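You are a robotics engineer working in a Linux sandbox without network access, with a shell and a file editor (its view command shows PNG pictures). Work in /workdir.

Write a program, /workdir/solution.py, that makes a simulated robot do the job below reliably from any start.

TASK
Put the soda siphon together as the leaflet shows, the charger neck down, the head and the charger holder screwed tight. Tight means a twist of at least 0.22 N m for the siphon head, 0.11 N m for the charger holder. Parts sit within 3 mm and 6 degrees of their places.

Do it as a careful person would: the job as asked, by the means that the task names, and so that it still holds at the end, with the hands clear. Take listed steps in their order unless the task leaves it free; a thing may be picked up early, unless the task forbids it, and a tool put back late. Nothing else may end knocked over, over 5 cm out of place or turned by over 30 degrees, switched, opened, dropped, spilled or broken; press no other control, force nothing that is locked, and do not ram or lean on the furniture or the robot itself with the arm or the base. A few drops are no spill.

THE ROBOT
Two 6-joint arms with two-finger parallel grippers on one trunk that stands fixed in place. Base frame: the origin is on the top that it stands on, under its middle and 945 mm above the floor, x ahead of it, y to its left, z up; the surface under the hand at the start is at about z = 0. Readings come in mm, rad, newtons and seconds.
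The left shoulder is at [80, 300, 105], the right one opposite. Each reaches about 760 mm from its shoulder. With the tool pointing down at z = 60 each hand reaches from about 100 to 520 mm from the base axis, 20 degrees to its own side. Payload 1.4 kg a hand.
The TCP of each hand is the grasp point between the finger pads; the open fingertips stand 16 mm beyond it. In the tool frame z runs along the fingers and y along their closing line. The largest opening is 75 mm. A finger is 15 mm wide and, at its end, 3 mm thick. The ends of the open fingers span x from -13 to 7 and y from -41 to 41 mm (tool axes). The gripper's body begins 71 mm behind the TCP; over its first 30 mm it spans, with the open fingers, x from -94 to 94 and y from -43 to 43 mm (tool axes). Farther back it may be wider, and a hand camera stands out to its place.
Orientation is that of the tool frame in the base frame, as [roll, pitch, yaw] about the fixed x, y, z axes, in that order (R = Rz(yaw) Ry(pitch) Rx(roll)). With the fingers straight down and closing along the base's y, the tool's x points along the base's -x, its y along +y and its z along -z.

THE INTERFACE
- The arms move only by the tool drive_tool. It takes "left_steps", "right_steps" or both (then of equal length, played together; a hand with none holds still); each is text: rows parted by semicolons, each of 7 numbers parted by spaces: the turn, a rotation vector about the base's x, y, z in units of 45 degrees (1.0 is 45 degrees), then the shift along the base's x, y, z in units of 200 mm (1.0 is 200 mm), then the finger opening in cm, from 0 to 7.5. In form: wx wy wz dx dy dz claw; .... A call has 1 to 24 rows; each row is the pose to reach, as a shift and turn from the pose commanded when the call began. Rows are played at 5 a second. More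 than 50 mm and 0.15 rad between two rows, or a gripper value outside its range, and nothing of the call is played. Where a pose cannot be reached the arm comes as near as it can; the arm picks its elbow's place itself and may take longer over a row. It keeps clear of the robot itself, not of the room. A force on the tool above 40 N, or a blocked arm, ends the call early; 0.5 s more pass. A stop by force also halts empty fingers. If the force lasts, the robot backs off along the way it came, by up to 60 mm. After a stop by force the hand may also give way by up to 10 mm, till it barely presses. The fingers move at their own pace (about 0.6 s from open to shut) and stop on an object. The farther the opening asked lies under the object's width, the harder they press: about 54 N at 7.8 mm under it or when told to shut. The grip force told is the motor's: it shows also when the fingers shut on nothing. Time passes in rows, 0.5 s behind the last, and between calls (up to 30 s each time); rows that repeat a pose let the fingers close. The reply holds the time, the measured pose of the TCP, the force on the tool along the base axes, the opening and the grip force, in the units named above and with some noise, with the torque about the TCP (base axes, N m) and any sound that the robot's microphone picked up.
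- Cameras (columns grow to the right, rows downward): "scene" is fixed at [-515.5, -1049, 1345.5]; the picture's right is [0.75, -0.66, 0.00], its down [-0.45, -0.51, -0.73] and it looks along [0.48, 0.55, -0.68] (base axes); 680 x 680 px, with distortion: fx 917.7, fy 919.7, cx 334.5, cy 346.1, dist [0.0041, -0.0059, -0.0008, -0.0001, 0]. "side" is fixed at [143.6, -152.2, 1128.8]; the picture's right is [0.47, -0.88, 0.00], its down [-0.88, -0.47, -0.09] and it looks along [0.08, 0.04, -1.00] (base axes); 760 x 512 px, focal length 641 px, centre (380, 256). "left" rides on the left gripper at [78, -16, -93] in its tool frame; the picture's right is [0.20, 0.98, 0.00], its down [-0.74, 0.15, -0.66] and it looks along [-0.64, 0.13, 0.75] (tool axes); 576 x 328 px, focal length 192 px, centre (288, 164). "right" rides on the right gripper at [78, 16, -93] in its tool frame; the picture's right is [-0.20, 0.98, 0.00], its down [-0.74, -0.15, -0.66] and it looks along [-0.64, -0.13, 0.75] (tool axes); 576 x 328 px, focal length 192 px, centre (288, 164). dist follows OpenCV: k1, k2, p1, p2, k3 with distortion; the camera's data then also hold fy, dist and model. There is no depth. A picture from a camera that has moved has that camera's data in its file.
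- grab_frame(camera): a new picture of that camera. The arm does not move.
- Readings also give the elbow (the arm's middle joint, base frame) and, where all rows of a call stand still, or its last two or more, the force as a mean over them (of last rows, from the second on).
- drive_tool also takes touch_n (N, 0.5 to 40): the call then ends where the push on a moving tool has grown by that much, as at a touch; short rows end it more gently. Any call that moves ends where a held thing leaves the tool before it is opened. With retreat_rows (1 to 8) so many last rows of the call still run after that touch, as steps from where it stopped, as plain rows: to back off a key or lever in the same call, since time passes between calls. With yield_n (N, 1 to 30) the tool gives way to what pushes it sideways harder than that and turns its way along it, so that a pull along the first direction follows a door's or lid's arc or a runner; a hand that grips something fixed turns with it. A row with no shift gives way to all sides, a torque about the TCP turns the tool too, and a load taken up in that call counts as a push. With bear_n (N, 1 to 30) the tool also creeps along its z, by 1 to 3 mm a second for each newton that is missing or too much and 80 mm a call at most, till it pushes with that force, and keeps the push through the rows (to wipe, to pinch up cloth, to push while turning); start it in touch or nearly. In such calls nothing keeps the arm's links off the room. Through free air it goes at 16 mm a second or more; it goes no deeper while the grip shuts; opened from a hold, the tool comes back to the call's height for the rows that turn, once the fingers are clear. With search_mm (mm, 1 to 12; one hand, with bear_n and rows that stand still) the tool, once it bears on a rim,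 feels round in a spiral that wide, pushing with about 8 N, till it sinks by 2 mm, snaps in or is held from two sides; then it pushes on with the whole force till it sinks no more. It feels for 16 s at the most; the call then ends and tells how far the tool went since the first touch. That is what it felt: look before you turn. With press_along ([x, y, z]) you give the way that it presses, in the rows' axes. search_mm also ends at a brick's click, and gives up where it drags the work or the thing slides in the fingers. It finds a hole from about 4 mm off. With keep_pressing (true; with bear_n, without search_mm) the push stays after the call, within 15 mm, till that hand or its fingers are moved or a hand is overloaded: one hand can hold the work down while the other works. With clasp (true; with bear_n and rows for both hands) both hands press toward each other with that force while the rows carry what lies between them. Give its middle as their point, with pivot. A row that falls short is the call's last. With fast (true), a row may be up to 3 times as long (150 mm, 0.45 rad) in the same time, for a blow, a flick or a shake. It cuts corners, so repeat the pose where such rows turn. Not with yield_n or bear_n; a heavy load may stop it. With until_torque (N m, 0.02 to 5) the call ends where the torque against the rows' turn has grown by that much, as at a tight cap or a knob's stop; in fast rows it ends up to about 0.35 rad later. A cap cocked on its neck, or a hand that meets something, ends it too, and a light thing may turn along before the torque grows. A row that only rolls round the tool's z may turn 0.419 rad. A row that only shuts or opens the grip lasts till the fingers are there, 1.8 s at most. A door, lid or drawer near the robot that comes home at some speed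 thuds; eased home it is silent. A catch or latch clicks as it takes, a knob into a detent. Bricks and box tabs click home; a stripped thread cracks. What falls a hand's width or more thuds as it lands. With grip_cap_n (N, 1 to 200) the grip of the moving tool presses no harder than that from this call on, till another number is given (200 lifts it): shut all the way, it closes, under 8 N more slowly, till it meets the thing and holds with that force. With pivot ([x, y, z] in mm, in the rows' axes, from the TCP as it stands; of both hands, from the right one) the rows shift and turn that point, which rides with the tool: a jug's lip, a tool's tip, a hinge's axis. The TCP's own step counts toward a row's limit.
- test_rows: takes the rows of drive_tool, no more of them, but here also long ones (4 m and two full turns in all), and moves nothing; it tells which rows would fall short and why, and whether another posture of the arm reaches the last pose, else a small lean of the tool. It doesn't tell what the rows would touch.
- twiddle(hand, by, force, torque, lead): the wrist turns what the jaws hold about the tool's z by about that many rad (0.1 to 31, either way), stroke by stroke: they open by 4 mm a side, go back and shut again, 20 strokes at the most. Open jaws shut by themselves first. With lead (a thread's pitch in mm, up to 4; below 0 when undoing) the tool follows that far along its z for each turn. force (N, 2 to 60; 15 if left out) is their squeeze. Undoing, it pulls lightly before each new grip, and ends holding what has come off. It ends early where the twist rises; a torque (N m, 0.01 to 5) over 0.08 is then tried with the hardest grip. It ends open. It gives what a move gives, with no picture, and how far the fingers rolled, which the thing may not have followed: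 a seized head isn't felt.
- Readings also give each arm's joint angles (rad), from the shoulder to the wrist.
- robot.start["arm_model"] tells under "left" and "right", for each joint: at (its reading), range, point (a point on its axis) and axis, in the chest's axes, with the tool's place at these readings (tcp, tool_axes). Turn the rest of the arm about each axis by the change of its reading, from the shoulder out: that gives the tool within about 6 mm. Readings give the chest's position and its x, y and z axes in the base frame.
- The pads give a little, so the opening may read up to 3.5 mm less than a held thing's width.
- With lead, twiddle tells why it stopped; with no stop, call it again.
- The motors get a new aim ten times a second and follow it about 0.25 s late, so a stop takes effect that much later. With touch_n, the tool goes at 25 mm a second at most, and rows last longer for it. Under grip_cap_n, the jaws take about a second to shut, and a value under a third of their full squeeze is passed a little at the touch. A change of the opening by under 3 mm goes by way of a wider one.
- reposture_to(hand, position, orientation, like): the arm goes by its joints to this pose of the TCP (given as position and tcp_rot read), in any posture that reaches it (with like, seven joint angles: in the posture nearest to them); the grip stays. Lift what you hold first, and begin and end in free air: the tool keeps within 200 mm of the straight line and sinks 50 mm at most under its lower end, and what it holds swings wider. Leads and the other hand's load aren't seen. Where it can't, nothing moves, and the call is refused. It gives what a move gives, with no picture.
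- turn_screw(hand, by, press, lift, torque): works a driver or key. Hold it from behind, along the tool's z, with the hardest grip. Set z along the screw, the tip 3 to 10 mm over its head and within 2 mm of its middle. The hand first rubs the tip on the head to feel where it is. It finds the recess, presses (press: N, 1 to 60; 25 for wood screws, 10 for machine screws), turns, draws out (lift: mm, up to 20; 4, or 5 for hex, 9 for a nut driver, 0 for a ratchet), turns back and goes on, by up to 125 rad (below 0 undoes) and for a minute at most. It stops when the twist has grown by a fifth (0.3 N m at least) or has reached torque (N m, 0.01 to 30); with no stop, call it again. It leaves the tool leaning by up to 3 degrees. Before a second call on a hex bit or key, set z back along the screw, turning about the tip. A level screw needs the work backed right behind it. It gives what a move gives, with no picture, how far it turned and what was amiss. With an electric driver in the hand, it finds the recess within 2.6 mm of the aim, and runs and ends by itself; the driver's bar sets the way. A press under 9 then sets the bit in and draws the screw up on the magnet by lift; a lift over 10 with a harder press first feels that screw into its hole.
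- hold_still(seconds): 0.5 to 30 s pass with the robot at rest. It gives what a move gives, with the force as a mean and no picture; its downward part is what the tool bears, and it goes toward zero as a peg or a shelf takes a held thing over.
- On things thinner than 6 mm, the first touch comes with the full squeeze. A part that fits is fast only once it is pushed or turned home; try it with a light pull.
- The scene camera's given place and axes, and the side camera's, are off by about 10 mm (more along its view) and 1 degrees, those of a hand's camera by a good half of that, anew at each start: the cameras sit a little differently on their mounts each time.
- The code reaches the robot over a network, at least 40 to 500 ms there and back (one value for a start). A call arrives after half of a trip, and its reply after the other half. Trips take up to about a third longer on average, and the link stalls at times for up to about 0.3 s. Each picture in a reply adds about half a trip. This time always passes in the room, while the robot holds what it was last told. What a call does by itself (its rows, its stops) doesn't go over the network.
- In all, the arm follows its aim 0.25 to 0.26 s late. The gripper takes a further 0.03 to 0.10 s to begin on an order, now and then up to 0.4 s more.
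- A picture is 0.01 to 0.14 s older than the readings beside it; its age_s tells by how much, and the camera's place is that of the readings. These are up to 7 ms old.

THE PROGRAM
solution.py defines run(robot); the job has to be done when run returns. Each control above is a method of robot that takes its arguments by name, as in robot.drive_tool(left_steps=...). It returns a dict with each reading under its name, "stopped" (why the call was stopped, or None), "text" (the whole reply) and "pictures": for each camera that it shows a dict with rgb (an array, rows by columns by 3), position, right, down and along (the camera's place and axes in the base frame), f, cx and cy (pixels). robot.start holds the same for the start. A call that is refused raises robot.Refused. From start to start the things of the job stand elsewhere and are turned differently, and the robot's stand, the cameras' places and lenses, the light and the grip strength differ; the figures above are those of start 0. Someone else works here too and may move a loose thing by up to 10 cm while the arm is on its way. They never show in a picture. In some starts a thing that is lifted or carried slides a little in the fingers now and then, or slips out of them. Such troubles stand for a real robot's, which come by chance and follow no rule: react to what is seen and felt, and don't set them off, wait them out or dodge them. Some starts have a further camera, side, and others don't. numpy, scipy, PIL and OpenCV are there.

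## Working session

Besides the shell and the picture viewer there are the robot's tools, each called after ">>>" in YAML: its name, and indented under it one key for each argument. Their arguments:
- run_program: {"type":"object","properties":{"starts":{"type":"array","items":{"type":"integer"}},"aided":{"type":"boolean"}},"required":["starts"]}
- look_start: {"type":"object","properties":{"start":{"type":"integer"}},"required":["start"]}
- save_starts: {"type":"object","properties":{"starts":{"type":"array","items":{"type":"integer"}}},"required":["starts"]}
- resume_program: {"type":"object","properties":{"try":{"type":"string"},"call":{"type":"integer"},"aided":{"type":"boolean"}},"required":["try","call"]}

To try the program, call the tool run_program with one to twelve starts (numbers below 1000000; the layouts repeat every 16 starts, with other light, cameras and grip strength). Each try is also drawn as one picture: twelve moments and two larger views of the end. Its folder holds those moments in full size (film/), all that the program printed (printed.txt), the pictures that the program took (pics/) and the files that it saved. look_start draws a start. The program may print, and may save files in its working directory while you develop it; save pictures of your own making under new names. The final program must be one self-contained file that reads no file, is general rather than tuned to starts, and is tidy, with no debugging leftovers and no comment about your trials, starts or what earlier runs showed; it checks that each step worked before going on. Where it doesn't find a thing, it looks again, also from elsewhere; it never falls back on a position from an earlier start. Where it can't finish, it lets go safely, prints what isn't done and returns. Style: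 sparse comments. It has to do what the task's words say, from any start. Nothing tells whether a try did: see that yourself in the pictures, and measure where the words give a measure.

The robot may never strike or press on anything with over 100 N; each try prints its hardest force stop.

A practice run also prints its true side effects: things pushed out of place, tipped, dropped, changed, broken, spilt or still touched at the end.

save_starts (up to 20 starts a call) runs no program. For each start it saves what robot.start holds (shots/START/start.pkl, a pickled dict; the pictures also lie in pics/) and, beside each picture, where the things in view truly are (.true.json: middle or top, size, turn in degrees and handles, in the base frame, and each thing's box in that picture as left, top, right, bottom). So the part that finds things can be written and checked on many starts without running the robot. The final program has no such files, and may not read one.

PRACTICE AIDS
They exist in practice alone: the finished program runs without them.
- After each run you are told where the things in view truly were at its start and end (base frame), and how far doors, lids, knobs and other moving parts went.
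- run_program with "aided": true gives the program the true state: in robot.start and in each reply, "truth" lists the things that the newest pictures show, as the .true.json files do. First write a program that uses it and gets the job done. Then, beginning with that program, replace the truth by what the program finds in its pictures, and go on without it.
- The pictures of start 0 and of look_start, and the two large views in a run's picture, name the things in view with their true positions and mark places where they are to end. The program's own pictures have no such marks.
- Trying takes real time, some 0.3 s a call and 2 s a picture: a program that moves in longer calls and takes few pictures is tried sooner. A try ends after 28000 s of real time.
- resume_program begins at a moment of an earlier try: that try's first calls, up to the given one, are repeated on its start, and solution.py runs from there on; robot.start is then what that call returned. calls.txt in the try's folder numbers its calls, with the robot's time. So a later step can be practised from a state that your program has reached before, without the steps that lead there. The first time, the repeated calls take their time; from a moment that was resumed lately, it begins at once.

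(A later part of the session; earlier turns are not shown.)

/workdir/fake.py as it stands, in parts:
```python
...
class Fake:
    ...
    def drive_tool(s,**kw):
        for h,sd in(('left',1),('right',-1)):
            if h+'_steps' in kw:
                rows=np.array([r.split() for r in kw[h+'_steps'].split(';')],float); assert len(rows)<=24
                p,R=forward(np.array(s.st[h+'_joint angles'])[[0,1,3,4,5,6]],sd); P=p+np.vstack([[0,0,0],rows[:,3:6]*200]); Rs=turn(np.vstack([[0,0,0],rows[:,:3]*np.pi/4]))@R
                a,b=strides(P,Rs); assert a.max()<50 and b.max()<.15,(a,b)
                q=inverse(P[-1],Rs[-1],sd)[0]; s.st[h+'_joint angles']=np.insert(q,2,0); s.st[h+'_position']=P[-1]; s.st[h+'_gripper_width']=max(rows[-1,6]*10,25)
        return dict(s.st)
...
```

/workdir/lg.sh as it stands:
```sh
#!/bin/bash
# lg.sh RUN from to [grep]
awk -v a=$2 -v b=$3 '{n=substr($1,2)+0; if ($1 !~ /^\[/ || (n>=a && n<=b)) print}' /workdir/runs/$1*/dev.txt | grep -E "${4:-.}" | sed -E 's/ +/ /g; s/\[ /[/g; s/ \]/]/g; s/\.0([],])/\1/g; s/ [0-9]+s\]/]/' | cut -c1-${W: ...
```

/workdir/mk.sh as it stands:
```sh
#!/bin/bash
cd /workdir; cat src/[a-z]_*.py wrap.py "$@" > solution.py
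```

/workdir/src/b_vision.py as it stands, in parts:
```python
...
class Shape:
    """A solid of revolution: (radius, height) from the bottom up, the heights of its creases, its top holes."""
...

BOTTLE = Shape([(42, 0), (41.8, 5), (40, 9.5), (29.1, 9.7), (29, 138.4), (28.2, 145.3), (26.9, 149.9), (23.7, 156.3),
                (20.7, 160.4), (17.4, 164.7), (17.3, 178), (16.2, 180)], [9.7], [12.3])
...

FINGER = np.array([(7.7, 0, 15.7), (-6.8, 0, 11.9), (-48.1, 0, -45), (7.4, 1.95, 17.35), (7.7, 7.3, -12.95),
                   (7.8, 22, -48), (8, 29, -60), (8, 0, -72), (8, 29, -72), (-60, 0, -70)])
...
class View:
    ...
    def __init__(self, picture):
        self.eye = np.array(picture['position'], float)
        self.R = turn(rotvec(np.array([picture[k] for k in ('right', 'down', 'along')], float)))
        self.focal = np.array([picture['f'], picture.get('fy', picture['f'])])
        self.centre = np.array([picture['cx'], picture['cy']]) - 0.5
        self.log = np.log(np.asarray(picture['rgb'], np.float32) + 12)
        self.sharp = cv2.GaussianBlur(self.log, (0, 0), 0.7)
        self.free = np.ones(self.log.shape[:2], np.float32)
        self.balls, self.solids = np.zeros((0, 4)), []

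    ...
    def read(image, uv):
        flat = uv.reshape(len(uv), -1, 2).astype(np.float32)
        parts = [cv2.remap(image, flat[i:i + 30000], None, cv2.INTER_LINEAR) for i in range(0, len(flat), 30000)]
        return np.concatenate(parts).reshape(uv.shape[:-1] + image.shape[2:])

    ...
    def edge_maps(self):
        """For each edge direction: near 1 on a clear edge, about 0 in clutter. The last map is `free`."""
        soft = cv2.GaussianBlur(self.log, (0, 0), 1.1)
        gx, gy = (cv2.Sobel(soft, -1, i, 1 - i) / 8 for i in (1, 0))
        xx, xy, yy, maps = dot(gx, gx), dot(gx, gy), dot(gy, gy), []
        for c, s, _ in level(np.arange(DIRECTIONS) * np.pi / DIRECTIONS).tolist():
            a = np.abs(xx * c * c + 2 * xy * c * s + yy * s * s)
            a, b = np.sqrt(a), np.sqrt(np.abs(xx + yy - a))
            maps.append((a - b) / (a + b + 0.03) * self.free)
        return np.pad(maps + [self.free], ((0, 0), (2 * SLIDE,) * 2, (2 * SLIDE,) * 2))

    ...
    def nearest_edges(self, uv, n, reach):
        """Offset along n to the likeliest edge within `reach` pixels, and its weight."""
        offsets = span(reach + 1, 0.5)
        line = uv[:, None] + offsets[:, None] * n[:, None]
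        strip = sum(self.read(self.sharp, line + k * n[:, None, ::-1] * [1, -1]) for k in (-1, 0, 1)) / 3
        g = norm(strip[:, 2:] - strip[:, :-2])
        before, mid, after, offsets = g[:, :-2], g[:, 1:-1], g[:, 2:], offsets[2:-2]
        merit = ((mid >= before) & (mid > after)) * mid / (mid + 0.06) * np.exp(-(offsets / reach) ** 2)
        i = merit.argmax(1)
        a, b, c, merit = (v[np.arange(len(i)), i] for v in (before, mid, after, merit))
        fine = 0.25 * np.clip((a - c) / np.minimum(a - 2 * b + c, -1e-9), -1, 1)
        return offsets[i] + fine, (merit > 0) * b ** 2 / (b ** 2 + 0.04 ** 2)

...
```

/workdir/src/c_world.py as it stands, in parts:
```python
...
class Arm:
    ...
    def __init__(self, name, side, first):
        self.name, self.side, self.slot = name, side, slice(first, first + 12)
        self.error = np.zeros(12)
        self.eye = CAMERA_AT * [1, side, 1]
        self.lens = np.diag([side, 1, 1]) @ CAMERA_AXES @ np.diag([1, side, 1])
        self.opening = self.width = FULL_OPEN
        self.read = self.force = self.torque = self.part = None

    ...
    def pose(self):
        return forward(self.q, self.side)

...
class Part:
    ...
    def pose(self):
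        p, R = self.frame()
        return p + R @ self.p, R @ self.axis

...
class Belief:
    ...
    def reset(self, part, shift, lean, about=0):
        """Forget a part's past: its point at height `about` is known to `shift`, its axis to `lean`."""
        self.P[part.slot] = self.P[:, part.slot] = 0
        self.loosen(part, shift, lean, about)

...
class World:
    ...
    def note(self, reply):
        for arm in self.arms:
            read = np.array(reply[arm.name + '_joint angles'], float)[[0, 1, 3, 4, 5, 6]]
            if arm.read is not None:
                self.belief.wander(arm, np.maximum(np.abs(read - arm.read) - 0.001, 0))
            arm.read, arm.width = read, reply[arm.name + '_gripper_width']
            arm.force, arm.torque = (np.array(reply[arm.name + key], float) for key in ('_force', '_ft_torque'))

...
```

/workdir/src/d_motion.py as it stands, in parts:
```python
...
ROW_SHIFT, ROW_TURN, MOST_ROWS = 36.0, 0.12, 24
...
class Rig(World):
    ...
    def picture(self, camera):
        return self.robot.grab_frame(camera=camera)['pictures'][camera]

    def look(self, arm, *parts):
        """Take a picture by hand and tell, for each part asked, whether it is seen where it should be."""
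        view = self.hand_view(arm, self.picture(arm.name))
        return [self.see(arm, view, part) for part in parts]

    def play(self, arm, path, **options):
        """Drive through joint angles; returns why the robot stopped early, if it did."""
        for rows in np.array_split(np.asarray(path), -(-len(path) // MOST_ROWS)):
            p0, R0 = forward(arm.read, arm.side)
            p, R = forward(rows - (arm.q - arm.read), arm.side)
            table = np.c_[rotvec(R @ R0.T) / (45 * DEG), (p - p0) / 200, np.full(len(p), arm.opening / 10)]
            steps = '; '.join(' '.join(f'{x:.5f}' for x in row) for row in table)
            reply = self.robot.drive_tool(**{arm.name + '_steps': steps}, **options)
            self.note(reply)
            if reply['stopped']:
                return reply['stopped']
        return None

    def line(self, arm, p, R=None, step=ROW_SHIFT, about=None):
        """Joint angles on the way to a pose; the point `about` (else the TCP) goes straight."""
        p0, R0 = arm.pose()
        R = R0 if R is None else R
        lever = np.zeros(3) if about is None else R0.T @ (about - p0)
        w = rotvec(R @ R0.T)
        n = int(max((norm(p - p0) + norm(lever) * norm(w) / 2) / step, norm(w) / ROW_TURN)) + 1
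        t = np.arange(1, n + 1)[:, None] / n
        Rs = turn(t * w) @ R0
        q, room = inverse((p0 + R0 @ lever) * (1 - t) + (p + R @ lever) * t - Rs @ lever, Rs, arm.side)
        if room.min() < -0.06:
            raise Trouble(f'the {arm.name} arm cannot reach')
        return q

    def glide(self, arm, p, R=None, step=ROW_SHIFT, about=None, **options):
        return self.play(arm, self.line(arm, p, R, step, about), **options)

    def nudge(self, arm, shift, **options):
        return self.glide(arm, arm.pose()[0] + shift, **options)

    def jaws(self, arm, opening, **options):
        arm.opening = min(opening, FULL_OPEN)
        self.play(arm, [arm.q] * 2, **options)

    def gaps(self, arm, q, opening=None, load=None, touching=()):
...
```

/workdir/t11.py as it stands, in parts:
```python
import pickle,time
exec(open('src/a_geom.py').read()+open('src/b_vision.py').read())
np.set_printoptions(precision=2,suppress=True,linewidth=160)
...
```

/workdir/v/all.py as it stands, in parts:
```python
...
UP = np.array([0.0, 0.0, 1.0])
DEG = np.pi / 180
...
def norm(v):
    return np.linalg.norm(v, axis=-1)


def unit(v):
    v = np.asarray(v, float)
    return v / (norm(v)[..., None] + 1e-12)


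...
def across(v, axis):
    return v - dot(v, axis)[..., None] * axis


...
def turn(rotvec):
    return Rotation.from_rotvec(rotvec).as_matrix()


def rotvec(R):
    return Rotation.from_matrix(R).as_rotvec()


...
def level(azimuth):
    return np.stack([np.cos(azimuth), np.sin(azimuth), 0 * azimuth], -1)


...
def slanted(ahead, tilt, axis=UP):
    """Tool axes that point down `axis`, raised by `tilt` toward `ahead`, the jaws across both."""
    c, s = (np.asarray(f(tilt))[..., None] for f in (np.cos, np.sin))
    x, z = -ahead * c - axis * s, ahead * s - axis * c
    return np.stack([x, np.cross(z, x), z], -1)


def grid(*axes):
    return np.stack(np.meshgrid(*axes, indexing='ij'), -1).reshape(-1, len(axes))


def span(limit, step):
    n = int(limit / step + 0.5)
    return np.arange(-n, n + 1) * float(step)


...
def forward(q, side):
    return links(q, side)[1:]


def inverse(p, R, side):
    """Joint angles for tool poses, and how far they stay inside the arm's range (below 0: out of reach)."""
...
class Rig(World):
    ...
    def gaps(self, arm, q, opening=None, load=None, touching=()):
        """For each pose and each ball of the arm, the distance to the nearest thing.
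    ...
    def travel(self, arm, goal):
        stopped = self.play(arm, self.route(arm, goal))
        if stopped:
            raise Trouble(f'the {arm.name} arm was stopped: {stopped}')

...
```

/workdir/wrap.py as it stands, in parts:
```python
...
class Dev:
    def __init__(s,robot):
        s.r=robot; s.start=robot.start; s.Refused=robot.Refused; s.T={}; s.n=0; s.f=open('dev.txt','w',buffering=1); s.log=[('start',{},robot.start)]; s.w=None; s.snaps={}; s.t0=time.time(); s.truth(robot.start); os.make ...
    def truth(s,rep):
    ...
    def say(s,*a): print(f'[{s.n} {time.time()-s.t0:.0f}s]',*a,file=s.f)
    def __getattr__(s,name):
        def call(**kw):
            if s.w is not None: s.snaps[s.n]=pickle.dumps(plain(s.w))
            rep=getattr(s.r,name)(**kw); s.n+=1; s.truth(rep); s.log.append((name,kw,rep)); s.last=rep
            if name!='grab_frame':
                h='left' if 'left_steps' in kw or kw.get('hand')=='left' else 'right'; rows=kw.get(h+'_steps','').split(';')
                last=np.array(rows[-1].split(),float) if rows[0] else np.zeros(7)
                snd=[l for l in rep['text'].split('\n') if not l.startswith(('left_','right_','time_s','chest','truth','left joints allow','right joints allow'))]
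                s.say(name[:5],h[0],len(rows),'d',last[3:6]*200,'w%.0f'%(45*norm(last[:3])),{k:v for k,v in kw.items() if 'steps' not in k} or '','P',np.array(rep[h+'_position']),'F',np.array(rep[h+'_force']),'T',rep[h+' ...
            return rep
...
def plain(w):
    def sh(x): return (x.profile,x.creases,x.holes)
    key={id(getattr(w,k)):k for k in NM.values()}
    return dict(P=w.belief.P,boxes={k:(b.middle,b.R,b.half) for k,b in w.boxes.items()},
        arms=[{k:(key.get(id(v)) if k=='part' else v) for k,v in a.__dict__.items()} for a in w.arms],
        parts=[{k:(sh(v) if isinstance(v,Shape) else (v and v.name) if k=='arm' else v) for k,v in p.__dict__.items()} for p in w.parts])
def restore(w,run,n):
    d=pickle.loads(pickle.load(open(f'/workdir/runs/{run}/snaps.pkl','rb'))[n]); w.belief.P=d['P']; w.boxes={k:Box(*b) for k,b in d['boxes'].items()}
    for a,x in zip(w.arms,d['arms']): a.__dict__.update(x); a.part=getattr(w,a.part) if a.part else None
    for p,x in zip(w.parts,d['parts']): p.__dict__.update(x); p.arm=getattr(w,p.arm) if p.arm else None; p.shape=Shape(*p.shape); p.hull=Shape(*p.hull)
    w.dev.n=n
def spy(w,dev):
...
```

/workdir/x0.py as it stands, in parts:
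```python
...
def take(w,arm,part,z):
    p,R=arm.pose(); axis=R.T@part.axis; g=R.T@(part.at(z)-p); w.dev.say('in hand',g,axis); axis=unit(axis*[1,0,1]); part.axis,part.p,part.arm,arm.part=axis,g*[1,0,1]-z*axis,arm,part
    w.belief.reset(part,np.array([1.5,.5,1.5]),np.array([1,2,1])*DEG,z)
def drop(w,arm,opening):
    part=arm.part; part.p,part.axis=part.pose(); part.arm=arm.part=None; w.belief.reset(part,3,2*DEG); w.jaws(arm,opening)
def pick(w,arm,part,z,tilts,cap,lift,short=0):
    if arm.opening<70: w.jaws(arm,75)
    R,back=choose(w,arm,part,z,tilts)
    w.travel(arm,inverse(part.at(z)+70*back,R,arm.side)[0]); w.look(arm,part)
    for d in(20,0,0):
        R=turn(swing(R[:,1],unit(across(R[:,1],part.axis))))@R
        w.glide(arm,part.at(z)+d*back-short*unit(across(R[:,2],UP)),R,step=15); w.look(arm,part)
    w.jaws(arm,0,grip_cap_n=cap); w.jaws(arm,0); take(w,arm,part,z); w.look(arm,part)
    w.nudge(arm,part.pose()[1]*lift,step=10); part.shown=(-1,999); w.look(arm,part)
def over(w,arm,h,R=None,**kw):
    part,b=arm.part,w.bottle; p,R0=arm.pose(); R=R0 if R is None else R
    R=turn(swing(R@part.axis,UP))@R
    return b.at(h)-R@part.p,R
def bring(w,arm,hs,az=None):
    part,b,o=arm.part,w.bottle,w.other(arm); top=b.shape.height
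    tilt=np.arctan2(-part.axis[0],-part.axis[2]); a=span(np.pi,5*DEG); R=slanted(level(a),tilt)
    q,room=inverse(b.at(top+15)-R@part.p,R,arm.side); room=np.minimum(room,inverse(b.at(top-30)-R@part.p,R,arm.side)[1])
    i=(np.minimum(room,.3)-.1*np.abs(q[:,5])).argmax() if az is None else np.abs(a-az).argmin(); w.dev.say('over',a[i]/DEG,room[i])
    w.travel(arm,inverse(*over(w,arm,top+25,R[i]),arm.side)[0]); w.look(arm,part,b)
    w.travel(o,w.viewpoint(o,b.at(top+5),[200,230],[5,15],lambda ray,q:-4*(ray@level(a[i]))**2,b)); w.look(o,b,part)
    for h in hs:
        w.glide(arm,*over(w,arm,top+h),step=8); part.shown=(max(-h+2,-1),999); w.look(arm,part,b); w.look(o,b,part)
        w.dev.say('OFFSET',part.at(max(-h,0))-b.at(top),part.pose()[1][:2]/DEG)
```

```bash
cd /workdir && python3 - <<'EOF'
s=open('src/b_vision.py').read()
s=s.replace("""        self.log = np.log(np.asarray(picture['rgb'], np.float32) + 12)
        self.sharp = cv2.GaussianBlur(self.log, (0, 0), 0.7)
        self.free = np.ones(self.log.shape[:2], np.float32)
""","""        self.rgb = cv2.GaussianBlur(np.asarray(picture['rgb'], np.float32) + 12, (0, 0), 0.7)
        self.free = np.ones(self.rgb.shape[:2], np.float32)
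""")
s=s.replace("soft = cv2.GaussianBlur(self.log, (0, 0), 1.1)","soft = np.log(cv2.GaussianBlur(self.rgb, (0, 0), 0.8))")
s=s.replace("""        strip = sum(self.read(self.sharp, line + k * n[:, None, ::-1] * [1, -1]) for k in (-1, 0, 1)) / 3
        g = norm(strip[:, 2:] - strip[:, :-2])
""","""        strip = sum(self.read(self.rgb, line + k * n[:, None, ::-1] * [1, -1]) for k in (-1, 0, 1)) / 3
        g = norm((strip[:, 2:] - strip[:, :-2]) / (strip.mean(1, keepdims=True) + 1))
""")
a=s.index('BOTTLE = '); b=s.index('FINGER = ')
s=s[:a]+'''BOTTLE = Shape([(42, 0), (42, 5), (40, 9.5), (29.1, 9.7), (29, 138.4), (28.2, 145.3), (26.9, 149.9), (23.7, 156.3),
                (20.7, 160.4), (17.4, 164.7), (17.3, 178), (16.2, 180)], [9.7], [12.3])
SLEEVE = Shape([(11, 0), (11, 50.7), (15.8, 50.7), (15.8, 59)], [50.7, 59], [4.8])
RISER = Shape([(3.5, 0), (3.5, 160.8), (14.3, 160.8), (14.3, 170)])
HEAD = Shape([(23.3, 0), (23.3, 27), (22.4, 36), (21.5, 41.6), (19.2, 45.5), (16.5, 48.6), (12.5, 48.6), (12.5, 64)],
             [48.6], [9.4])
CHARGER = Shape([(4, 0), (4, 8), (9, 16), (9, 60), (8.1, 62.9), (6.1, 64.5)])
HOLDER = Shape([(16.7, 0), (16.7, 55), (16, 58.4), (14.6, 61.3), (9.8, 63.8), (4, 65)])

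'''+s[b:]
open('src/b_vision.py','w').write(s)
s=open('src/c_world.py').read()
s=s.replace("        self.error = np.zeros(12)\n","        self.error, self.slack = np.zeros(12), np.zeros(6)\n")
s=s.replace("            arm.read, arm.width = read,","                arm.slack = arm.slack + arm.read - read\n            arm.read, arm.width = read,")
open('src/c_world.py','w').write(s)
s=open('src/d_motion.py').read()
a=s.index('    def play('); b=s.index('    def line(')
s=s[:a]+'''    def play(self, arm, path, keep=0.8, **options):
        """Drive through joint angles; returns why the robot stopped early, if it did.

        The arm comes to rest short of its command. `keep` is the share of that slack it should make up later."""
        path = np.asarray(path) - (arm.q - arm.read)
        for rows in np.array_split(path, -(-len(path) // MOST_ROWS)):
            p0, R0 = forward(arm.read + arm.slack, arm.side)
            p, R = forward(rows, arm.side)
            table = np.c_[rotvec(R @ R0.T) / (45 * DEG), (p - p0) / 200, np.full(len(p), arm.opening / 10)]
            steps = '; '.join(' '.join(f'{x:.5f}' for x in row) for row in table)
            reply = self.robot.drive_tool(**{arm.name + '_steps': steps}, **options)
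            self.note(reply)
            arm.slack = np.zeros(6) if reply['stopped'] else np.clip(rows[-1] - arm.read, -DEG, DEG)
            if reply['stopped']:
                return reply['stopped']
        arm.slack *= keep
        return None

'''+s[b:]
s=s.replace("""        self.play(arm, [arm.q] * 2, **options)
""","""        self.play(arm, [arm.q + arm.slack] * 2, keep=1, **options)

    def settle(self, arm, p, R, about=None, within=0.35):
        \"\"\"Glide to a pose and repeat that until the readings agree.\"\"\"
        lever = np.zeros(3) if about is None else arm.pose()[1].T @ (about - arm.pose()[0])
        for _ in range(4):
            stopped = self.glide(arm, p, R, 8, about, keep=0.35)
            at, turned = arm.pose()
            if stopped or norm((at + turned @ lever - p - R @ lever) * [1, 1, 0.5]) < within:
                return stopped
        return None
""")
open('src/d_motion.py','w').write(s)
s=open('wrap.py').read()
s=s.replace("            if s.w is not None: s.snaps[s.n]=pickle.dumps(plain(s.w))\n            rep=","            if s.w is not None:\n                d=plain(s.w)\n                for a in d['arms']: a['opening']=s.op.get(a['name'],a['opening'])\n                s.snaps[s.n]=pickle.dumps(d); s.op={a.name:a.opening for a in s.w.arms}\n            rep=").replace("s.snaps={};","s.snaps={}; s.op={};")
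s=s.replace("h='left' if 'left_steps' in kw or kw.get('hand')=='left' else 'right';","h='left' if 'left_steps' in kw or kw.get('hand')=='left' else 'right' if 'right_steps' in kw else getattr(s,'h','right'); s.h=h;")
open('wrap.py','w').write(s)
s=open('x0.py').read()
s=s.replace("w.glide(arm,part.at(z)+d*back-short*unit(across(R[:,2],UP)),R,step=15); w.look(arm,part)","w.settle(arm,part.at(z)+d*back-short*unit(across(R[:,2],UP)),R,within=1 if d else .5); w.look(arm,part)")
s=s.replace("    w.nudge(arm,part.pose()[1]*lift,step=10); part.shown=(-1,999); w.look(arm,part)","""    if w.nudge(arm,UP*lift,step=10):
        p=part.pose()[0]; part.arm=arm.part=None; part.p,part.axis=p*[1,1,0],UP; w.belief.reset(part,np.array([8,8,.5]),.3*DEG); w.jaws(arm,75); w.look(arm,part); return pick(w,arm,part,z,tilts,cap,lift,short)
    part.shown=(-1,999); w.look(arm,part)""")
s=s.replace("w.glide(arm,*over(w,arm,top+h),step=8); part.shown=(max(-h+2,-1),999);","w.settle(arm,*over(w,arm,top+h),about=part.at(max(-h,0))); part.shown=(max(-h+2,-1) if part not in(w.head,w.holder) else -1,999);")
open('x0.py','w').write(s)
EOF
cat > x3.py <<'EOF'
def main(dev):
    w=Rig(dev); spy(w,dev); restore(w,'008_start25',94); L,Rt=w.arms; w.head.shape=HEAD; w.holder.shape=HOLDER; w.charger.shape=CHARGER
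    pick(w,Rt,w.head,66.5,[42],40,40,1)
    bring(w,Rt,[10,4,4,-6,-12],az=90*DEG)
    for i in range(9):
        w.nudge(Rt,-2.5*UP,keep=0); w.look(Rt,w.head)
EOF
./mk.sh x0.py x3.py
```

```text
(no output)
```

>>> resume_program:
  try: "008_start25"
  call: 94
  aided: true

```text
start 25: the program ran to its end; ended at 233 s after 90 calls; force stops 0; side effects: siphon head is still touched; picture: runs/011_start25/film.png
truly, at the start (base frame, mm): siphon bottle middle [317.0, 21.0, 90.0], turned 40.0 degrees; measuring sleeve middle [143.0, 109.0, 30.0], turned -176.0 degrees; riser tube middle [339.0, 183.0, 91.0], turned -119.0 degrees; gas charger middle [314.0, 140.0, 68.0], turned -119.0 degrees; siphon head middle [132.0, -58.0, 32.0], turned 104.0 degrees; charger holder middle [349.0, -144.0, 33.0], turned 3.0 degrees; parts block middle [339.0, 183.0, 26.0], turned -119.0 degrees; leaflet middle [541.0, -218.0, 133.0], turned -89.0 degrees; round tray middle [270.0, -650.0, 12.0], turned -90.0 degrees; napkin caddy middle [725.0, 415.0, -59.0], turned -90.0 degrees
truly, at the end (base frame, mm): siphon bottle middle [316.0, 21.0, 90.0], turned 40.0 degrees; measuring sleeve middle [317.0, 21.0, 160.0], turned -170.0 degrees; riser tube middle [318.0, 21.0, 114.0], turned -143.0 degrees; gas charger middle [314.0, 140.0, 68.0], turned -119.0 degrees; siphon head middle [319.0, 19.0, 209.0], turned 140.0 degrees; charger holder middle [349.0, -144.0, 33.0], turned 3.0 degrees; parts block middle [339.0, 183.0, 26.0], turned -119.0 degrees; leaflet middle [541.0, -218.0, 133.0], turned -89.0 degrees
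```

```bash
cd /workdir && ./lg.sh 011 94 300 | grep -v "see . bottle"
```

```text
[94] grasp 64.0 42.0 25.82782595672868 0.471675871726732
[95] drive r 13 d [-169.8 244.5 -168.2] w65 P [111.6 -85.6 131.7] F [1.3 -1.9 0.2] T [0.02, 0.03, 0.07] g 75.0 0.0 
[96] see r head True q0.68 n166 shift [-2.9 5.3 2.] rot [3.4 -1.6 -0.] est [132.2 -57.1 31.9] [-0. -0.1] true [132, -58, 32] 0 104.0
[97] drive r 7 d [9.6 24.1 -42.] w1 P [121.7 -61.2 89.9] F [0.6 0.9 2.4] T [-0.05, 0.06, -0.01] g 75.0 0.1 
[98] drive r 1 d [0.6 -0.5 -1.6] w0 P [122.8 -61.9 87.7] F [-0.2 0.2 -0.5] T [0, 0, 0] g 75.0 0.1 
[99] see r head True q0.59 n199 shift [0.2 1.3 1.5] rot [0.2 -0.3 -0.] est [132.1 -57. 31.9] [-0.1 -0.1] true [132, -58, 32] 0 104.0
[100] drive r 3 d [4.4 10.3 -16.1] w0 P [127. -51.1 73.] F [-0.1 0.2 0.9] T [-0.03, -0.01, -0.01] g 75.0 0.1 
[101] drive r 1 d [0.3 -0.8 -1.3] w0 P [127.5 -52.2 69.8] F [-0.4 1. 1.2] T [-0.02, 0.01, -0.01] g 75.0 0.1 
[102] drive r 1 d [-0.1 0.3 0.8] w0 P [126.8 -52. 70.1] F [1.3 1.7 0.9] T [-0.07, -0.01, 0.04] g 75.0 0.1 
[103] drive r 1 d [0.3 -0. 0.7] w0 P [127.7 -52.1 70.2] F [0.4 -0.9 -0.2] T [0.01, -0.01, 0] g 75.0 0.1 
[104] see r head True q0.53 n217 shift [0.7 3.3 -1.8] rot [1.1 -1.8 -0.] est [131.9 -56.6 31.8] [-0.1 -0.1] true [132, -58, 32] 0 104.0
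[105] drive r 1 d [-0.6 1.5 -0.6] w0 P [127.5 -51.6 69.9] F [0.2 -0.4 -0.6] T [0, -0.01, -0.01] g 75.0 0.0 
[106] drive r 1 d [-0.4 0.7 0.] w0 P [126.5 -50.8 69.1] F [0.6 -0.6 -0.1] T [-0.07, 0.01, 0.02] g 75.0 0.1 
[107] drive r 1 d [-0. 0.2 0.7] w0 P [126.5 -50.7 69.2] F [0.8 -0.3 0.4] T [0, 0.04, 0.04] g 75.0 0.0 
[108] drive r 1 d [0.2 -0.3 0.2] w0 P [126.6 -50.7 69.3] F [-0.4 -0.2 -0.8] T [-0.01, -0.01, -0.03] g 75.0 0.0 
[109] see r head True q0.54 n217 shift [1.6 1.7 -1.] rot [1. -1.3 0.] est [131.8 -56.5 31.7] [-0.2 -0.1] true [132, -58, 32] 0 104.0
[110] drive r 2 d [0. 0. 0.] w0 {'grip_cap_n': 40} P [126.8 -50.6 70.1] F [-0.6 0.1 0.3] T [0.04, 0.01, 0] g 23.8 32.2 
[111] drive r 2 d [0. 0. 0.] w0 P [126.8 -50.6 70.1] F [-0.7 -1.2 -0.2] T [0.06, 0.01, 0.01] g 23.8 31.7 
[111] in hand [-0.6 -0.4 1.3] [-0.7 0. -0.7]
[112] see r head True q0.56 n175 shift [0.1 0.9 0.7] rot [-1.9 -1.5 0.] est [131.5 -55.6 32.4] [-0.6 0.9] true [132, -58, 32] 0 104.0
[113] drive r 5 d [0.4 0.3 40.6] w0 P [127.5 -50. 109.7] F [-0.4 -0.7 0.6] T [0.01, -0.01, -0.03] g 0.1 0.6 stopped in row 5 (right hand): the held thing left the tool; the commanded pose is
[114] drive r 2 d [0. 0. 0.] w0 P [127.2 -49.9 109.7] F [0.4 0.4 0.] T [0, -0.01, 0.01] g 74.5 0.1 
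[115] see r head True q0.62 n180 shift [-2.1 -4.6 1.4] rot [1.9 -0.5 -0.] est [130. -60.2 32.] [-0. -0.1] true [133, -59, 32] 0 115.0
[115] grasp 64.0 42.0 26.330940057467316 0.46446809941417166
[116] drive r 2 d [-15.6 -33.2 22.2] w1 P [112.5 -83.1 130.2] F [-0.1 -0.5 -1.3] T [0.03, 0.02, 0.04] g 74.5 0.1 
[117] see r head True q0.67 n163 shift [0.1 2.6 0.2] rot [2.4 -1.1 -0.] est [130. -60.2 31.9] [-0.1 -0.3] true [133, -59, 32] 0 115.0
[118] drive r 6 d [9.6 20.6 -43.4] w0 P [120. -62. 90.2] F [0.5 1.2 1.7] T [-0.02, 0.01, 0.01] g 74.5 0.0 
[119] drive r 1 d [0.9 -1.8 -2.2] w0 P [121.2 -64.1 86.9] F [0.2 1.5 1.] T [0.03, 0, 0.06] g 74.5 0.1 
[120] see r head True q0.57 n201 shift [1.2 3.2 1.] rot [2.6 -1.3 -0.] est [130.2 -59.8 31.9] [-0.1 -0.4] true [133, -59, 32] 0 115.0
[121] drive r 3 d [4.6 10.2 -16.3] w0 P [126.5 -54. 71.5] F [-0.8 0.6 1.8] T [-0.02, 0.02, -0.06] g 74.5 0.0 
[122] drive r 1 d [-0.6 -0.8 -1.] w0 P [125. -53.9 69.4] F [0.3 -1.9 -0.1] T [0.04, 0.02, -0.02] g 74.5 0.1 
[123] drive r 1 d [0.6 -0.4 0.5] w0 P [126.1 -54.5 69.5] F [-1.2 0.4 -1.6] T [0.04, 0.02, -0.06] g 74.5 0.1 
[124] drive r 1 d [-0.3 0. 0.8] w0 P [127. -54.7 69.8] F [-0.1 0.9 0.2] T [-0.01, 0, -0.01] g 74.5 0.2 
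[125] see r head True q0.59 n216 shift [0.3 1.5 0.9] rot [0.6 -0. 0.] est [130.3 -59.6 31.9] [-0.1 -0.4] true [133, -59, 32] 0 115.0
[126] drive r 1 d [-0.3 1.3 1.7] w1 P [126.9 -53.3 71.6] F [0. 0.2 -0.3] T [-0.02, 0, 0.02] g 74.5 0.0 
[127] drive r 1 d [-0.4 0. -0.2] w0 P [126.7 -53.3 72.1] F [-0.2 0.7 -0.1] T [0.01, -0.01, 0.02] g 74.5 0.0 
[128] drive r 1 d [-0.5 0. -0.5] w0 P [126.2 -53.4 72.3] F [0. 0. 0.] T [0, -0.02, 0.04] g 74.5 0.0 
[129] see r head True q0.57 n222 shift [-0.9 0.3 -0.4] rot [0.1 0. 0.] est [130.3 -59.6 31.9] [-0.1 -0.4] true [133, -59, 32] 0 115.0
[130] drive r 2 d [0. 0. 0.] w0 {'grip_cap_n': 40} P [125.5 -53.8 71.6] F [0.2 -0.1 0.1] T [-0.04, 0.02, 0.02] g 23.6 31.8 
[131] drive r 2 d [0. 0. 0.] w0 P [125.5 -53.8 71.6] F [0.1 0.2 0.4] T [-0.02, 0.03, 0.02] g 23.6 31.6 
[131] in hand [-0.6 -0. 1.3] [-0.7 -0. -0.7]
[132] see r head True q0.59 n185 shift [0.1 -0.4 -0.] rot [3.4 -2.6 -0.] est [131. -59.1 31.4] [-2.1 -2.8] true [133, -59, 32] 0 115.0
[133] drive r 5 d [-0.7 -0.1 40.] w0 P [124.5 -58.1 105.8] F [0.7 0.2 -2.1] T [0.04, 0.01, 0] g 23.6 31.9 
[134] see r head True q0.58 n181 shift [-0.6 -0.7 1.3] rot [-2. 0.8 -0.] est [129.6 -63.1 67.5] [-1.4 -1.1] true [132, -64, 66] 1 115.0
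[134] over 90.0 0.08574171716118029
[135] drive r 13 d [189. 82.9 188.2] w26 P [312.9 27. 297.] F [-0.8 1.2 -0.8] T [0, -0.04, -0.05] g 23.6 31.9 
[136] see r head True q0.59 n183 shift [-0.1 -0.6 0.8] rot [-1.2 0.1 -0.] est [315. 22.3 256.8] [-0.1 0.6] true [315, 24, 258] 4 141.0
[137] drive l 9 d [-68.8 -271.1 -91.7] w9 P [208.4 57.3 208.] F [-0.9 -0.2 0.2] T [0.04, 0, 0.02] g 50.4 0.1 
[138] see l head True q0.61 n79 shift [2.1 3.2 -4.1] rot [-3.3 -0.8 -0.] est [310.9 24.5 258.] [-0.3 1.9] true [315, 24, 258] 4 141.0
[139] drive r 3 d [5.5 -5.9 -18.1] w1 P [318. 22.3 276.5] F [4.5 2.7 1.6] T [-0.03, 0.03, 0.01] g 23.6 31.8 
[140] drive r 1 d [0.5 0.3 3.3] w1 P [318.7 22.2 277.3] F [-0.7 -0.2 -0.9] T [-0.01, 0, 0] g 23.6 31.4 
[141] drive r 1 d [0.5 0. 2.3] w1 P [319.4 23. 279.] F [0.6 0.3 -1.4] T [-0.02, -0.02, 0.04] g 23.6 32.1 
[142] drive r 1 d [-0.2 -0.4 1.5] w0 P [319.9 22.9 284.5] F [2.5 2.3 2.3] T [-0.06, 0.03, -0.01] g 23.6 31.6 
[143] see r head True q0.56 n180 shift [-0. -0.7 0.6] rot [0.3 -0.1 0.] est [318.2 21.5 244.5] [-0.4 -0.5] true [322, 21, 244] 2 141.0
[144] see l head True q0.64 n76 shift [1.8 -0.3 -0.2] rot [-1.4 1.3 -0.] est [317.6 21.6 246.1] [-0.9 0.1] true [322, 21, 244] 2 141.0
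[144] OFFSET [1.3 0.8 14.6] [-0.9 0.1]
[145] drive r 2 d [0.1 -0.9 -9.7] w1 P [319.3 21.3 272.7] F [1.8 0.3 0.8] T [-0.01, 0.03, 0.02] g 23.6 31.4 
[146] drive r 1 d [0.1 0.4 0.8] w0 P [319.5 21.5 273.8] F [-2.9 -1.9 -3.5] T [-0.01, -0.04, 0] g 23.6 31.8 
[147] drive r 1 d [0.2 0.4 -0.3] w0 P [319.8 23.2 273.3] F [1.6 1.4 1.7] T [-0.05, -0.02, 0.02] g 23.6 31.3 
[148] drive r 1 d [-0.1 -0.9 0.4] w0 P [319.7 21.9 273.] F [-0.4 -0.2 -0.1] T [-0.02, 0, 0] g 23.6 32.0 
[149] see r head True q0.57 n184 shift [0.1 -0.5 0.5] rot [0.6 0.1 0.] est [317. 21. 234.7] [-0.1 -0.2] true [321, 20, 233] 2 141.0
[150] see l head True q0.55 n70 shift [-0.9 -0.4 1.3] rot [-0.9 0.6 -0.] est [317.3 21. 234.8] [-0.2 0.1] true [321, 20, 234] 2 141.0
[150] OFFSET [0.7 0.3 3.3] [-0.2 0.1]
[151] drive r 1 d [-0.4 -0.4 0.4] w0 P [319.3 21.4 273.] F [-1.5 -0.9 -2.3] T [0, -0.01, -0.03] g 23.5 31.8 
[152] drive r 1 d [0. 0. 0.6] w0 P [319.4 20.4 274.5] F [0.2 0.1 -1.2] T [-0.02, -0.04, -0.05] g 23.5 32.0 
[153] drive r 1 d [0.1 0.6 -0.4] w0 P [318.9 20.7 276.5] F [0. -1.1 -1.4] T [-0.01, -0.05, -0.01] g 23.5 31.8 
[154] drive r 1 d [0.3 0.6 -1.5] w0 P [319.3 21.2 276.7] F [0.6 0.5 1.4] T [-0.01, -0.02, -0.02] g 23.5 32.0 
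[155] see r head True q0.55 n179 shift [0.1 -0.3 0.4] rot [0.6 0.3 0.] est [316.3 20.8 238.8] [-0.1 -0.4] true [321, 19, 237] 1 141.0
[156] see l head True q0.60 n71 shift [0.4 -0.7 0.] rot [-1.6 0.9 -0.] est [317.2 19.8 238.8] [-0.4 0.1] true [321, 19, 237] 1 141.0
[156] OFFSET [0.6 -0.9 7.3] [-0.4 0.1]
[157] drive r 2 d [-0.5 0.6 -12.2] w0 P [319.5 21.5 262.1] F [1.5 0.7 0.7] T [-0.02, -0.02, -0.01] g 23.5 32.0 
[158] drive r 1 d [-0.4 0.2 1.6] w0 P [320. 20.9 263.] F [2.3 2.3 2.1] T [-0.09, 0.02, -0.01] g 23.5 32.2 
[159] drive r 1 d [-1. 0.8 1.2] w0 P [318.2 22.3 263.9] F [-0.2 1.3 -0.3] T [-0.04, 0.02, -0.01] g 23.5 31.6 
[160] drive r 1 d [0.2 0.2 0.1] w0 P [318. 22.5 263.8] F [0.2 0. -0.7] T [-0.03, -0.01, -0.02] g 23.5 32.1 
[161] see r head True q0.57 n183 shift [0.1 -0.3 0.4] rot [0.8 0.6 0.] est [315.7 20.9 225.3] [0.2 -0.2] true [320, 20, 224] 1 141.0
[162] see l head True q0.62 n72 shift [0. -0.5 -1.5] rot [-0.1 -0.1 -0.] est [316.2 21.7 224.5] [0.1 -0.2] true [320, 20, 224] 1 141.0
[162] OFFSET [-0.6 1.2 -0.9] [0.1 -0.2]
[163] drive r 1 d [0.1 -0.9 -5.2] w0 P [318.2 22.6 260.8] F [2.7 2. 1.1] T [-0.04, 0.02, 0.02] g 23.5 31.9 
[164] drive r 1 d [0.2 -0.6 -1.2] w0 P [318.3 21.6 258.7] F [1. -0.4 0.] T [-0.01, 0.03, -0.03] g 23.5 31.8 
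[165] see r head True q0.58 n182 shift [0.1 0.1 0.1] rot [1.1 0.5 -0.] est [316.8 20.8 219.3] [0.2 -0.] true [320, 20, 219] 1 141.0
[166] see l head True q0.55 n70 shift [-2.3 -2.2 -0.5] rot [-1. -0.4 -0.] est [315.3 19.4 222.8] [-0.1 -0.] true [320, 20, 219] 1 141.0
[166] OFFSET [-1.4 -1.2 3.4] [-0.1 -0.]
[167] drive r 1 d [0. 0.1 -2.6] w0 P [318.3 21. 256.] F [2.7 2.5 1.5] T [-0.01, 0.01, -0.03] g 23.5 32.4 
[168] see r head False q0.55 n187 shift [0. -0.9 -1.8] rot [0.4 0.2 0.] est [315.2 18.6 219.9] [-0.1 0.] true [319, 19, 216] 1 141.0
[169] drive r 1 d [-0. -0. -2.5] w0 P [317.2 21.9 253.1] F [-1. -0.7 -2.1] T [-0.07, 0.03, 0.03] g 23.5 31.6 
[170] see r head True q0.55 n180 shift [0.1 0.6 -0.2] rot [1. 0.6 -0.] est [314.2 19.4 216.4] [0.1 0.1] true [319, 19, 214] 1 141.0
[171] drive r 1 d [-0. -0. -2.5] w0 P [317.9 22.1 251.2] F [1.2 0.9 -0.5] T [-0.01, 0, -0.01] g 23.5 32.2 
[172] see r head True q0.57 n182 shift [0.1 0.6 -0.2] rot [0.8 0.5 -0.] est [314.6 19.8 214.9] [0.1 -0.] true [320, 20, 211] 1 141.0
[173] drive r 1 d [-0. -0. -2.5] w0 P [317.5 22.3 249.2] F [2.7 1. 2.] T [-0.01, 0.04, 0.02] g 23.5 31.9 
[174] see r head True q0.56 n180 shift [0.1 0.5 -0.2] rot [0.8 0.4 0.] est [314.5 19.8 212.6] [0.1 -0.1] true [320, 20, 209] 1 141.0
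[175] drive r 1 d [-0. -0. -2.5] w0 P [318.3 21.5 248.3] F [0.8 0.2 1.1] T [0.03, -0.07, -0.02] g 23.4 32.3 
[176] see r head True q0.54 n179 shift [0.2 0. 0.5] rot [0.3 0.2 0.] est [315.7 19.1 211.8] [-0.2 -0.1] true [320, 20, 209] 0 141.0
[177] drive r 1 d [-0. -0. -2.5] w0 P [317.1 20.6 248.] F [0.3 -0.3 1.5] T [-0.08, -0.09, -0.04] g 23.4 32.4 
[178] see r head False q0.56 n187 shift [0.1 -1. -1.9] rot [0.5 -0.3 0.] est [314.2 18.8 211.1] [-0.4 -0.3] true [319, 19, 209] 0 141.0
[179] drive r 1 d [-0. -0. -2.5] w0 P [316.7 20.6 247.8] F [0.2 -0.4 3.] T [-0.15, 0.1, 0.03] g 23.4 32.3 
[180] see r head False q0.55 n187 shift [0.1 -1.1 -1.9] rot [0.5 -0.3 0.] est [313.8 18.9 210.8] [-0.4 -0.5] true [319, 19, 209] 0 141.0
[181] drive r 1 d [-0. -0. -2.5] w0 P [316.3 20.9 247.8] F [0.9 0.3 6.4] T [-0.16, 0.15, 0.01] g 23.4 31.4 
[182] see r head True q0.55 n177 shift [0.2 -0.2 0.3] rot [0.4 0.2 0.] est [314.1 19.3 211.7] [-0.6 -1.1] true [319, 19, 209] 0 140.0
[183] drive r 1 d [-0. -0. -2.5] w0 P [316.5 20.7 247.7] F [0.2 -0.8 4.] T [-0.08, 0.19, 0.05] g 23.4 31.3 
[184] see r head True q0.56 n182 shift [0.1 -0.2 0.1] rot [0.6 0.3 0.] est [314.5 19.5 210.9] [-0.8 -1.3] true [319, 19, 209] 0 140.0
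```

```bash
cd /workdir && cat >> x0.py <<'EOF'
def steady(w,arm,cap=40):
    b=w.bottle
    if arm.opening<70: w.jaws(arm,75)
    az,z,tilt=grid(span(np.pi,8*DEG),[110,118,126],np.array([80,85,90])*DEG).T
    R=slanted(level(az),tilt); p=b.at(z[:,None]); back=-level(az)
    q,room=inverse(p+np.array([4,35,70])[:,None,None]*back,R,arm.side); room=room.min(0); ok=np.flatnonzero(room>.04)
    gap=w.gaps(arm,q[:,ok],touching=[b]).min((0,2)); j=(np.minimum(gap,25)+20*np.minimum(room[ok],.3)-3*np.abs(q[0,ok,5])).argmax(); i=ok[j]
    w.dev.say('steady',az[i]/DEG,z[i],tilt[i]/DEG,gap[j],room[i])
    w.travel(arm,q[2,i]); w.look(arm,b)
    for d in(25,4): w.settle(arm,b.at(z[i])+d*back[i],R[i],within=1); w.look(arm,b)
    w.jaws(arm,0,grip_cap_n=cap); w.look(arm,b)
def spin(w,arm,angle,down=0,**kw):
    p,R=arm.pose(); c=w.bottle.at(p[2]); T=turn(angle*UP); c=c if arm.part is None else arm.part.at(50)
    return w.glide(arm,c+T@(p-c)-down*UP,T@R,about=c,**kw)
def regrip(w,arm,part,z,az,tilt,cap,opening):
    drop(w,arm,opening); w.belief.reset(part,2,.3*DEG); part.axis=UP
    R=slanted(level(az),tilt); w.glide(arm,part.at(z),R); w.look(arm,part,w.bottle); w.settle(arm,part.at(z),R,within=1)
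    w.jaws(arm,0,grip_cap_n=cap); take(w,arm,part,z)
def tell(dev,*keys): dev.say('TRUE',*[(k,dev.T[k]['centre'],dev.T[k]['tilt'],dev.T[k]['yaw']) for k in keys])
EOF
cat > x3.py <<'EOF'
def main(dev):
    w=Rig(dev); spy(w,dev); restore(w,'011_start25',180); L,Rt=w.arms
    steady(w,L)
    for i in range(12):
        spin(w,Rt,-70*DEG,1); w.look(Rt,w.head); tell(dev,'head','bottle')
        regrip(w,Rt,w.head,66.5,82*DEG,42*DEG,30,42)
EOF
./mk.sh x0.py x3.py
```

```text
(no output)
```

>>> resume_program:
  try: "011_start25"
  call: 180
  aided: true

```text
start 25: the program ran to its end; ended at 401 s after 111 calls; force stops 0; side effects: siphon bottle is still touched; siphon head is still touched; picture: runs/012_start25/film.png
truly, at the start (base frame, mm): siphon bottle middle [317.0, 21.0, 90.0], turned 40.0 degrees; measuring sleeve middle [143.0, 109.0, 30.0], turned -176.0 degrees; riser tube middle [339.0, 183.0, 91.0], turned -119.0 degrees; gas charger middle [314.0, 140.0, 68.0], turned -119.0 degrees; siphon head middle [132.0, -58.0, 32.0], turned 104.0 degrees; charger holder middle [349.0, -144.0, 33.0], turned 3.0 degrees; parts block middle [339.0, 183.0, 26.0], turned -119.0 degrees; leaflet middle [541.0, -218.0, 133.0], turned -89.0 degrees; round tray middle [270.0, -650.0, 12.0], turned -90.0 degrees; napkin caddy middle [725.0, 415.0, -59.0], turned -90.0 degrees
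truly, at the end (base frame, mm): siphon bottle middle [317.0, 21.0, 90.0], turned 40.0 degrees; measuring sleeve middle [318.0, 22.0, 160.0], turned -170.0 degrees; riser tube middle [319.0, 22.0, 114.0], turned -144.0 degrees; gas charger middle [314.0, 140.0, 68.0], turned -119.0 degrees; siphon head middle [315.0, 19.0, 204.0], turned 34.0 degrees; charger holder middle [349.0, -144.0, 33.0], turned 3.0 degrees; parts block middle [339.0, 183.0, 26.0], turned -119.0 degrees; leaflet middle [541.0, -218.0, 133.0], turned -89.0 degrees
```

```bash
cd /workdir && ./lg.sh 012 94 400 "TRUE|steady|w70|Trace|Error|grip_cap|stopped" | cut -c1-170
```

```text
[181] steady -16.0 110.0 90.0 14.698831940846894 0.1544026857272453
[190] drive l 2 d [0. 0. 0.] w0 {'grip_cap_n': 40} P [317.3 23.2 105.9] F [-0.6 1.4 0.4] T [-0.13, -0.04, -0.12] g 58.2 32.5 
[192] drive r 11 d [-1.5 4.9 -0.1] w70 P [315.4 25. 251.4] F [-1.9 -4.4 -1.3] T [0.02, -0.17, 0.09] g 23.2 34.6 
[193] TRUE ('head', [316, 19, 208], 0, 65.0) ('bottle', [317, 22, 90], 0, 41.0)
[199] drive r 2 d [0. 0. 0.] w0 {'grip_cap_n': 30} P [316.5 20.9 247.] F [0.6 0. -0.2] T [-0.05, 0.01, 0.01] g 23.7 26.2 
[200] drive r 11 d [-2.8 1.1 -4.6] w70 P [315.1 22.2 244.6] F [-1.2 1.4 1.6] T [-0.22, -0.21, 0] g 23.7 26.4 
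[201] TRUE ('head', [314, 21, 208], 0, -3.0) ('bottle', [317, 21, 90], 0, 40.0)
[207] drive r 2 d [0. 0. 0.] w0 {'grip_cap_n': 30} P [317.3 22.2 247.7] F [-0.1 0.8 0.3] T [0, -0.05, -0.02] g 24.0 26.7 
[208] drive r 11 d [-0.5 0.6 -5.1] w70 P [316.5 22.7 245.3] F [-1.3 -2. -0.3] T [-0.12, -0.16, 0.08] g 24.0 26.0 
[209] TRUE ('head', [316, 24, 208], 0, -70.0) ('bottle', [317, 21, 90], 0, 40.0)
[211] drive r 11 d [0.6 -1.5 4.9] w70 P [317.6 21.1 247.3] F [-2.7 -1.6 -3.1] T [0, -0.05, -0.04] g 41.7 0.0 
[214] drive r 2 d [0. 0. 0.] w0 {'grip_cap_n': 30} P [317.4 22.2 243.4] F [-1. -0.2 -0.6] T [0.04, 0.01, 0.01] g 24.2 25.7 
[215] drive r 11 d [-2.3 0.8 -5.6] w70 P [316.3 22.8 240.5] F [-0.3 -2.2 -0.4] T [-0.16, -0.03, 0.09] g 24.2 25.8 
[216] TRUE ('head', [320, 23, 207], 0, -139.0) ('bottle', [317, 21, 90], 0, 40.0)
[218] drive r 11 d [3.7 -1.8 8.5] w70 P [319.2 21.9 247.] F [-3.4 -1.9 -3.8] T [-0.03, -0.05, -0.06] g 42.2 0.1 
[222] drive r 2 d [0. 0. 0.] w0 {'grip_cap_n': 30} P [316.6 20.7 244.4] F [-1.1 -0.9 0.7] T [-0.04, 0.05, 0] g 23.9 31.3 
[223] drive r 11 d [-1.7 0.6 -4.1] w70 P [314.2 22.6 241.8] F [-2.9 -3.6 -0.8] T [0.09, -0.24, 0.06] g 23.9 31.7 
[224] TRUE ('head', [320, 20, 207], 0, 151.0) ('bottle', [317, 21, 90], 0, 40.0)
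[226] drive r 11 d [2.1 0.1 6.7] w70 P [316.2 22.7 248.9] F [0.2 -0.6 -0.4] T [0.01, -0.01, -0.04] g 41.5 0.1 
[231] drive r 2 d [0. 0. 0.] w0 {'grip_cap_n': 30} P [315.9 21.1 244.2] F [0.2 1.4 -0.2] T [-0.04, -0.07, -0.02] g 23.7 25.7 
[232] drive r 11 d [-1.2 1.2 -4.4] w70 P [313.9 22.7 241.4] F [-1.3 -1.9 0.3] T [-0.19, -0.26, 0.04] g 23.7 25.8 
[233] TRUE ('head', [317, 18, 206], 0, 84.0) ('bottle', [317, 21, 90], 0, 40.0)
[235] drive r 11 d [1.3 -0.1 7.6] w70 P [315.1 22.6 247.7] F [0.3 0.8 1.3] T [-0.02, -0.03, -0.06] g 41.4 0.1 
[240] drive r 2 d [0. 0. 0.] w0 {'grip_cap_n': 30} P [317.2 21.7 243.] F [-0.3 0.5 1.4] T [0.07, -0.04, -0.02] g 24.0 26.7 
[241] drive r 11 d [-0.7 0.8 -4.6] w70 P [316.2 22.2 240.2] F [-2.4 -0.1 -0.6] T [-0.29, -0.15, 0.06] g 24.0 27.0 
[242] TRUE ('head', [314, 20, 206], 0, 15.0) ('bottle', [317, 21, 90], 0, 40.0)
[247] drive r 2 d [0. 0. 0.] w0 {'grip_cap_n': 30} P [317.1 23.1 242.4] F [-0.8 -1.1 1.] T [0.06, -0.07, 0.02] g 24.1 26.8 
[248] drive r 11 d [-3. 0.6 -5.2] w70 P [317.2 22.8 239.8] F [-2.4 -2.7 -0.6] T [-0.1, -0.17, 0.06] g 24.1 26.0 
[249] TRUE ('head', [316, 24, 206], 0, -54.0) ('bottle', [317, 21, 90], 0, 40.0)
[251] drive r 11 d [3.9 -1.9 7.9] w70 P [318.6 22.2 244.6] F [-2. -0.5 -2.1] T [0.02, -0.04, -0.07] g 41.6 0.1 
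[257] drive r 2 d [0. 0. 0.] w0 {'grip_cap_n': 30} P [317.3 20.8 244.9] F [-1.6 -0.1 -0.7] T [0.03, -0.01, -0.01] g 23.4 26.1 
[258] drive r 11 d [-0.6 0.2 -3.8] w70 P [315. 22.2 242.7] F [-0.5 0. 0.2] T [-0.31, 0.03, 0.08] g 23.4 32.0 
[259] TRUE ('head', [319, 24, 205], 0, -122.0) ('bottle', [317, 21, 90], 0, 40.0)
[266] drive r 2 d [0. 0. 0.] w0 {'grip_cap_n': 30} P [317.3 20.6 242.9] F [0.3 1.4 -0.7] T [-0.1, 0.17, -0.05] g 23.7 25.6 
[267] drive r 11 d [-0.9 0.7 -4.1] w70 P [314.8 22.9 240.2] F [-0.5 -0.7 -0.9] T [-0.25, -0.1, 0.05] g 23.9 25.5 
[268] TRUE ('head', [321, 21, 205], 0, 170.0) ('bottle', [317, 21, 90], 0, 40.0)
[274] drive r 2 d [0. 0. 0.] w0 {'grip_cap_n': 30} P [317.4 22.3 244.2] F [-0.4 -0.3 -0.4] T [-0.01, -0.05, -0.02] g 23.7 26.5 
[275] drive r 11 d [-1.1 0.9 -5.4] w70 P [316.3 23.1 241.6] F [-1.5 -0.8 0.1] T [-0.19, -0.06, 0.02] g 23.7 26.2 
[276] TRUE ('head', [318, 18, 205], 0, 102.0) ('bottle', [317, 21, 90], 0, 40.0)
[278] drive r 11 d [1.3 -1. 4.7] w70 P [317. 22.6 243.2] F [-3.9 -2.4 -3.] T [0, -0.02, 0] g 41.9 0.0 
[282] drive r 2 d [0. 0. 0.] w0 {'grip_cap_n': 30} P [317.3 19.9 241.9] F [0.7 0.1 -0.7] T [-0.04, -0.01, -0.01] g 23.8 26.1 
[283] drive r 11 d [0.6 0. -4.4] w70 P [314.1 22.5 239.6] F [0.3 1.8 1.9] T [-0.14, 0.05, 0.03] g 23.8 25.7 
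[284] TRUE ('head', [315, 19, 204], 0, 33.0) ('bottle', [317, 21, 90], 0, 40.0)
[291] drive r 2 d [0. 0. 0.] w0 {'grip_cap_n': 30} P [318.6 24.9 241.8] F [-1.3 0.5 -1.] T [-0.04, -0.12, -0.04] g 23.8 26.4 
```

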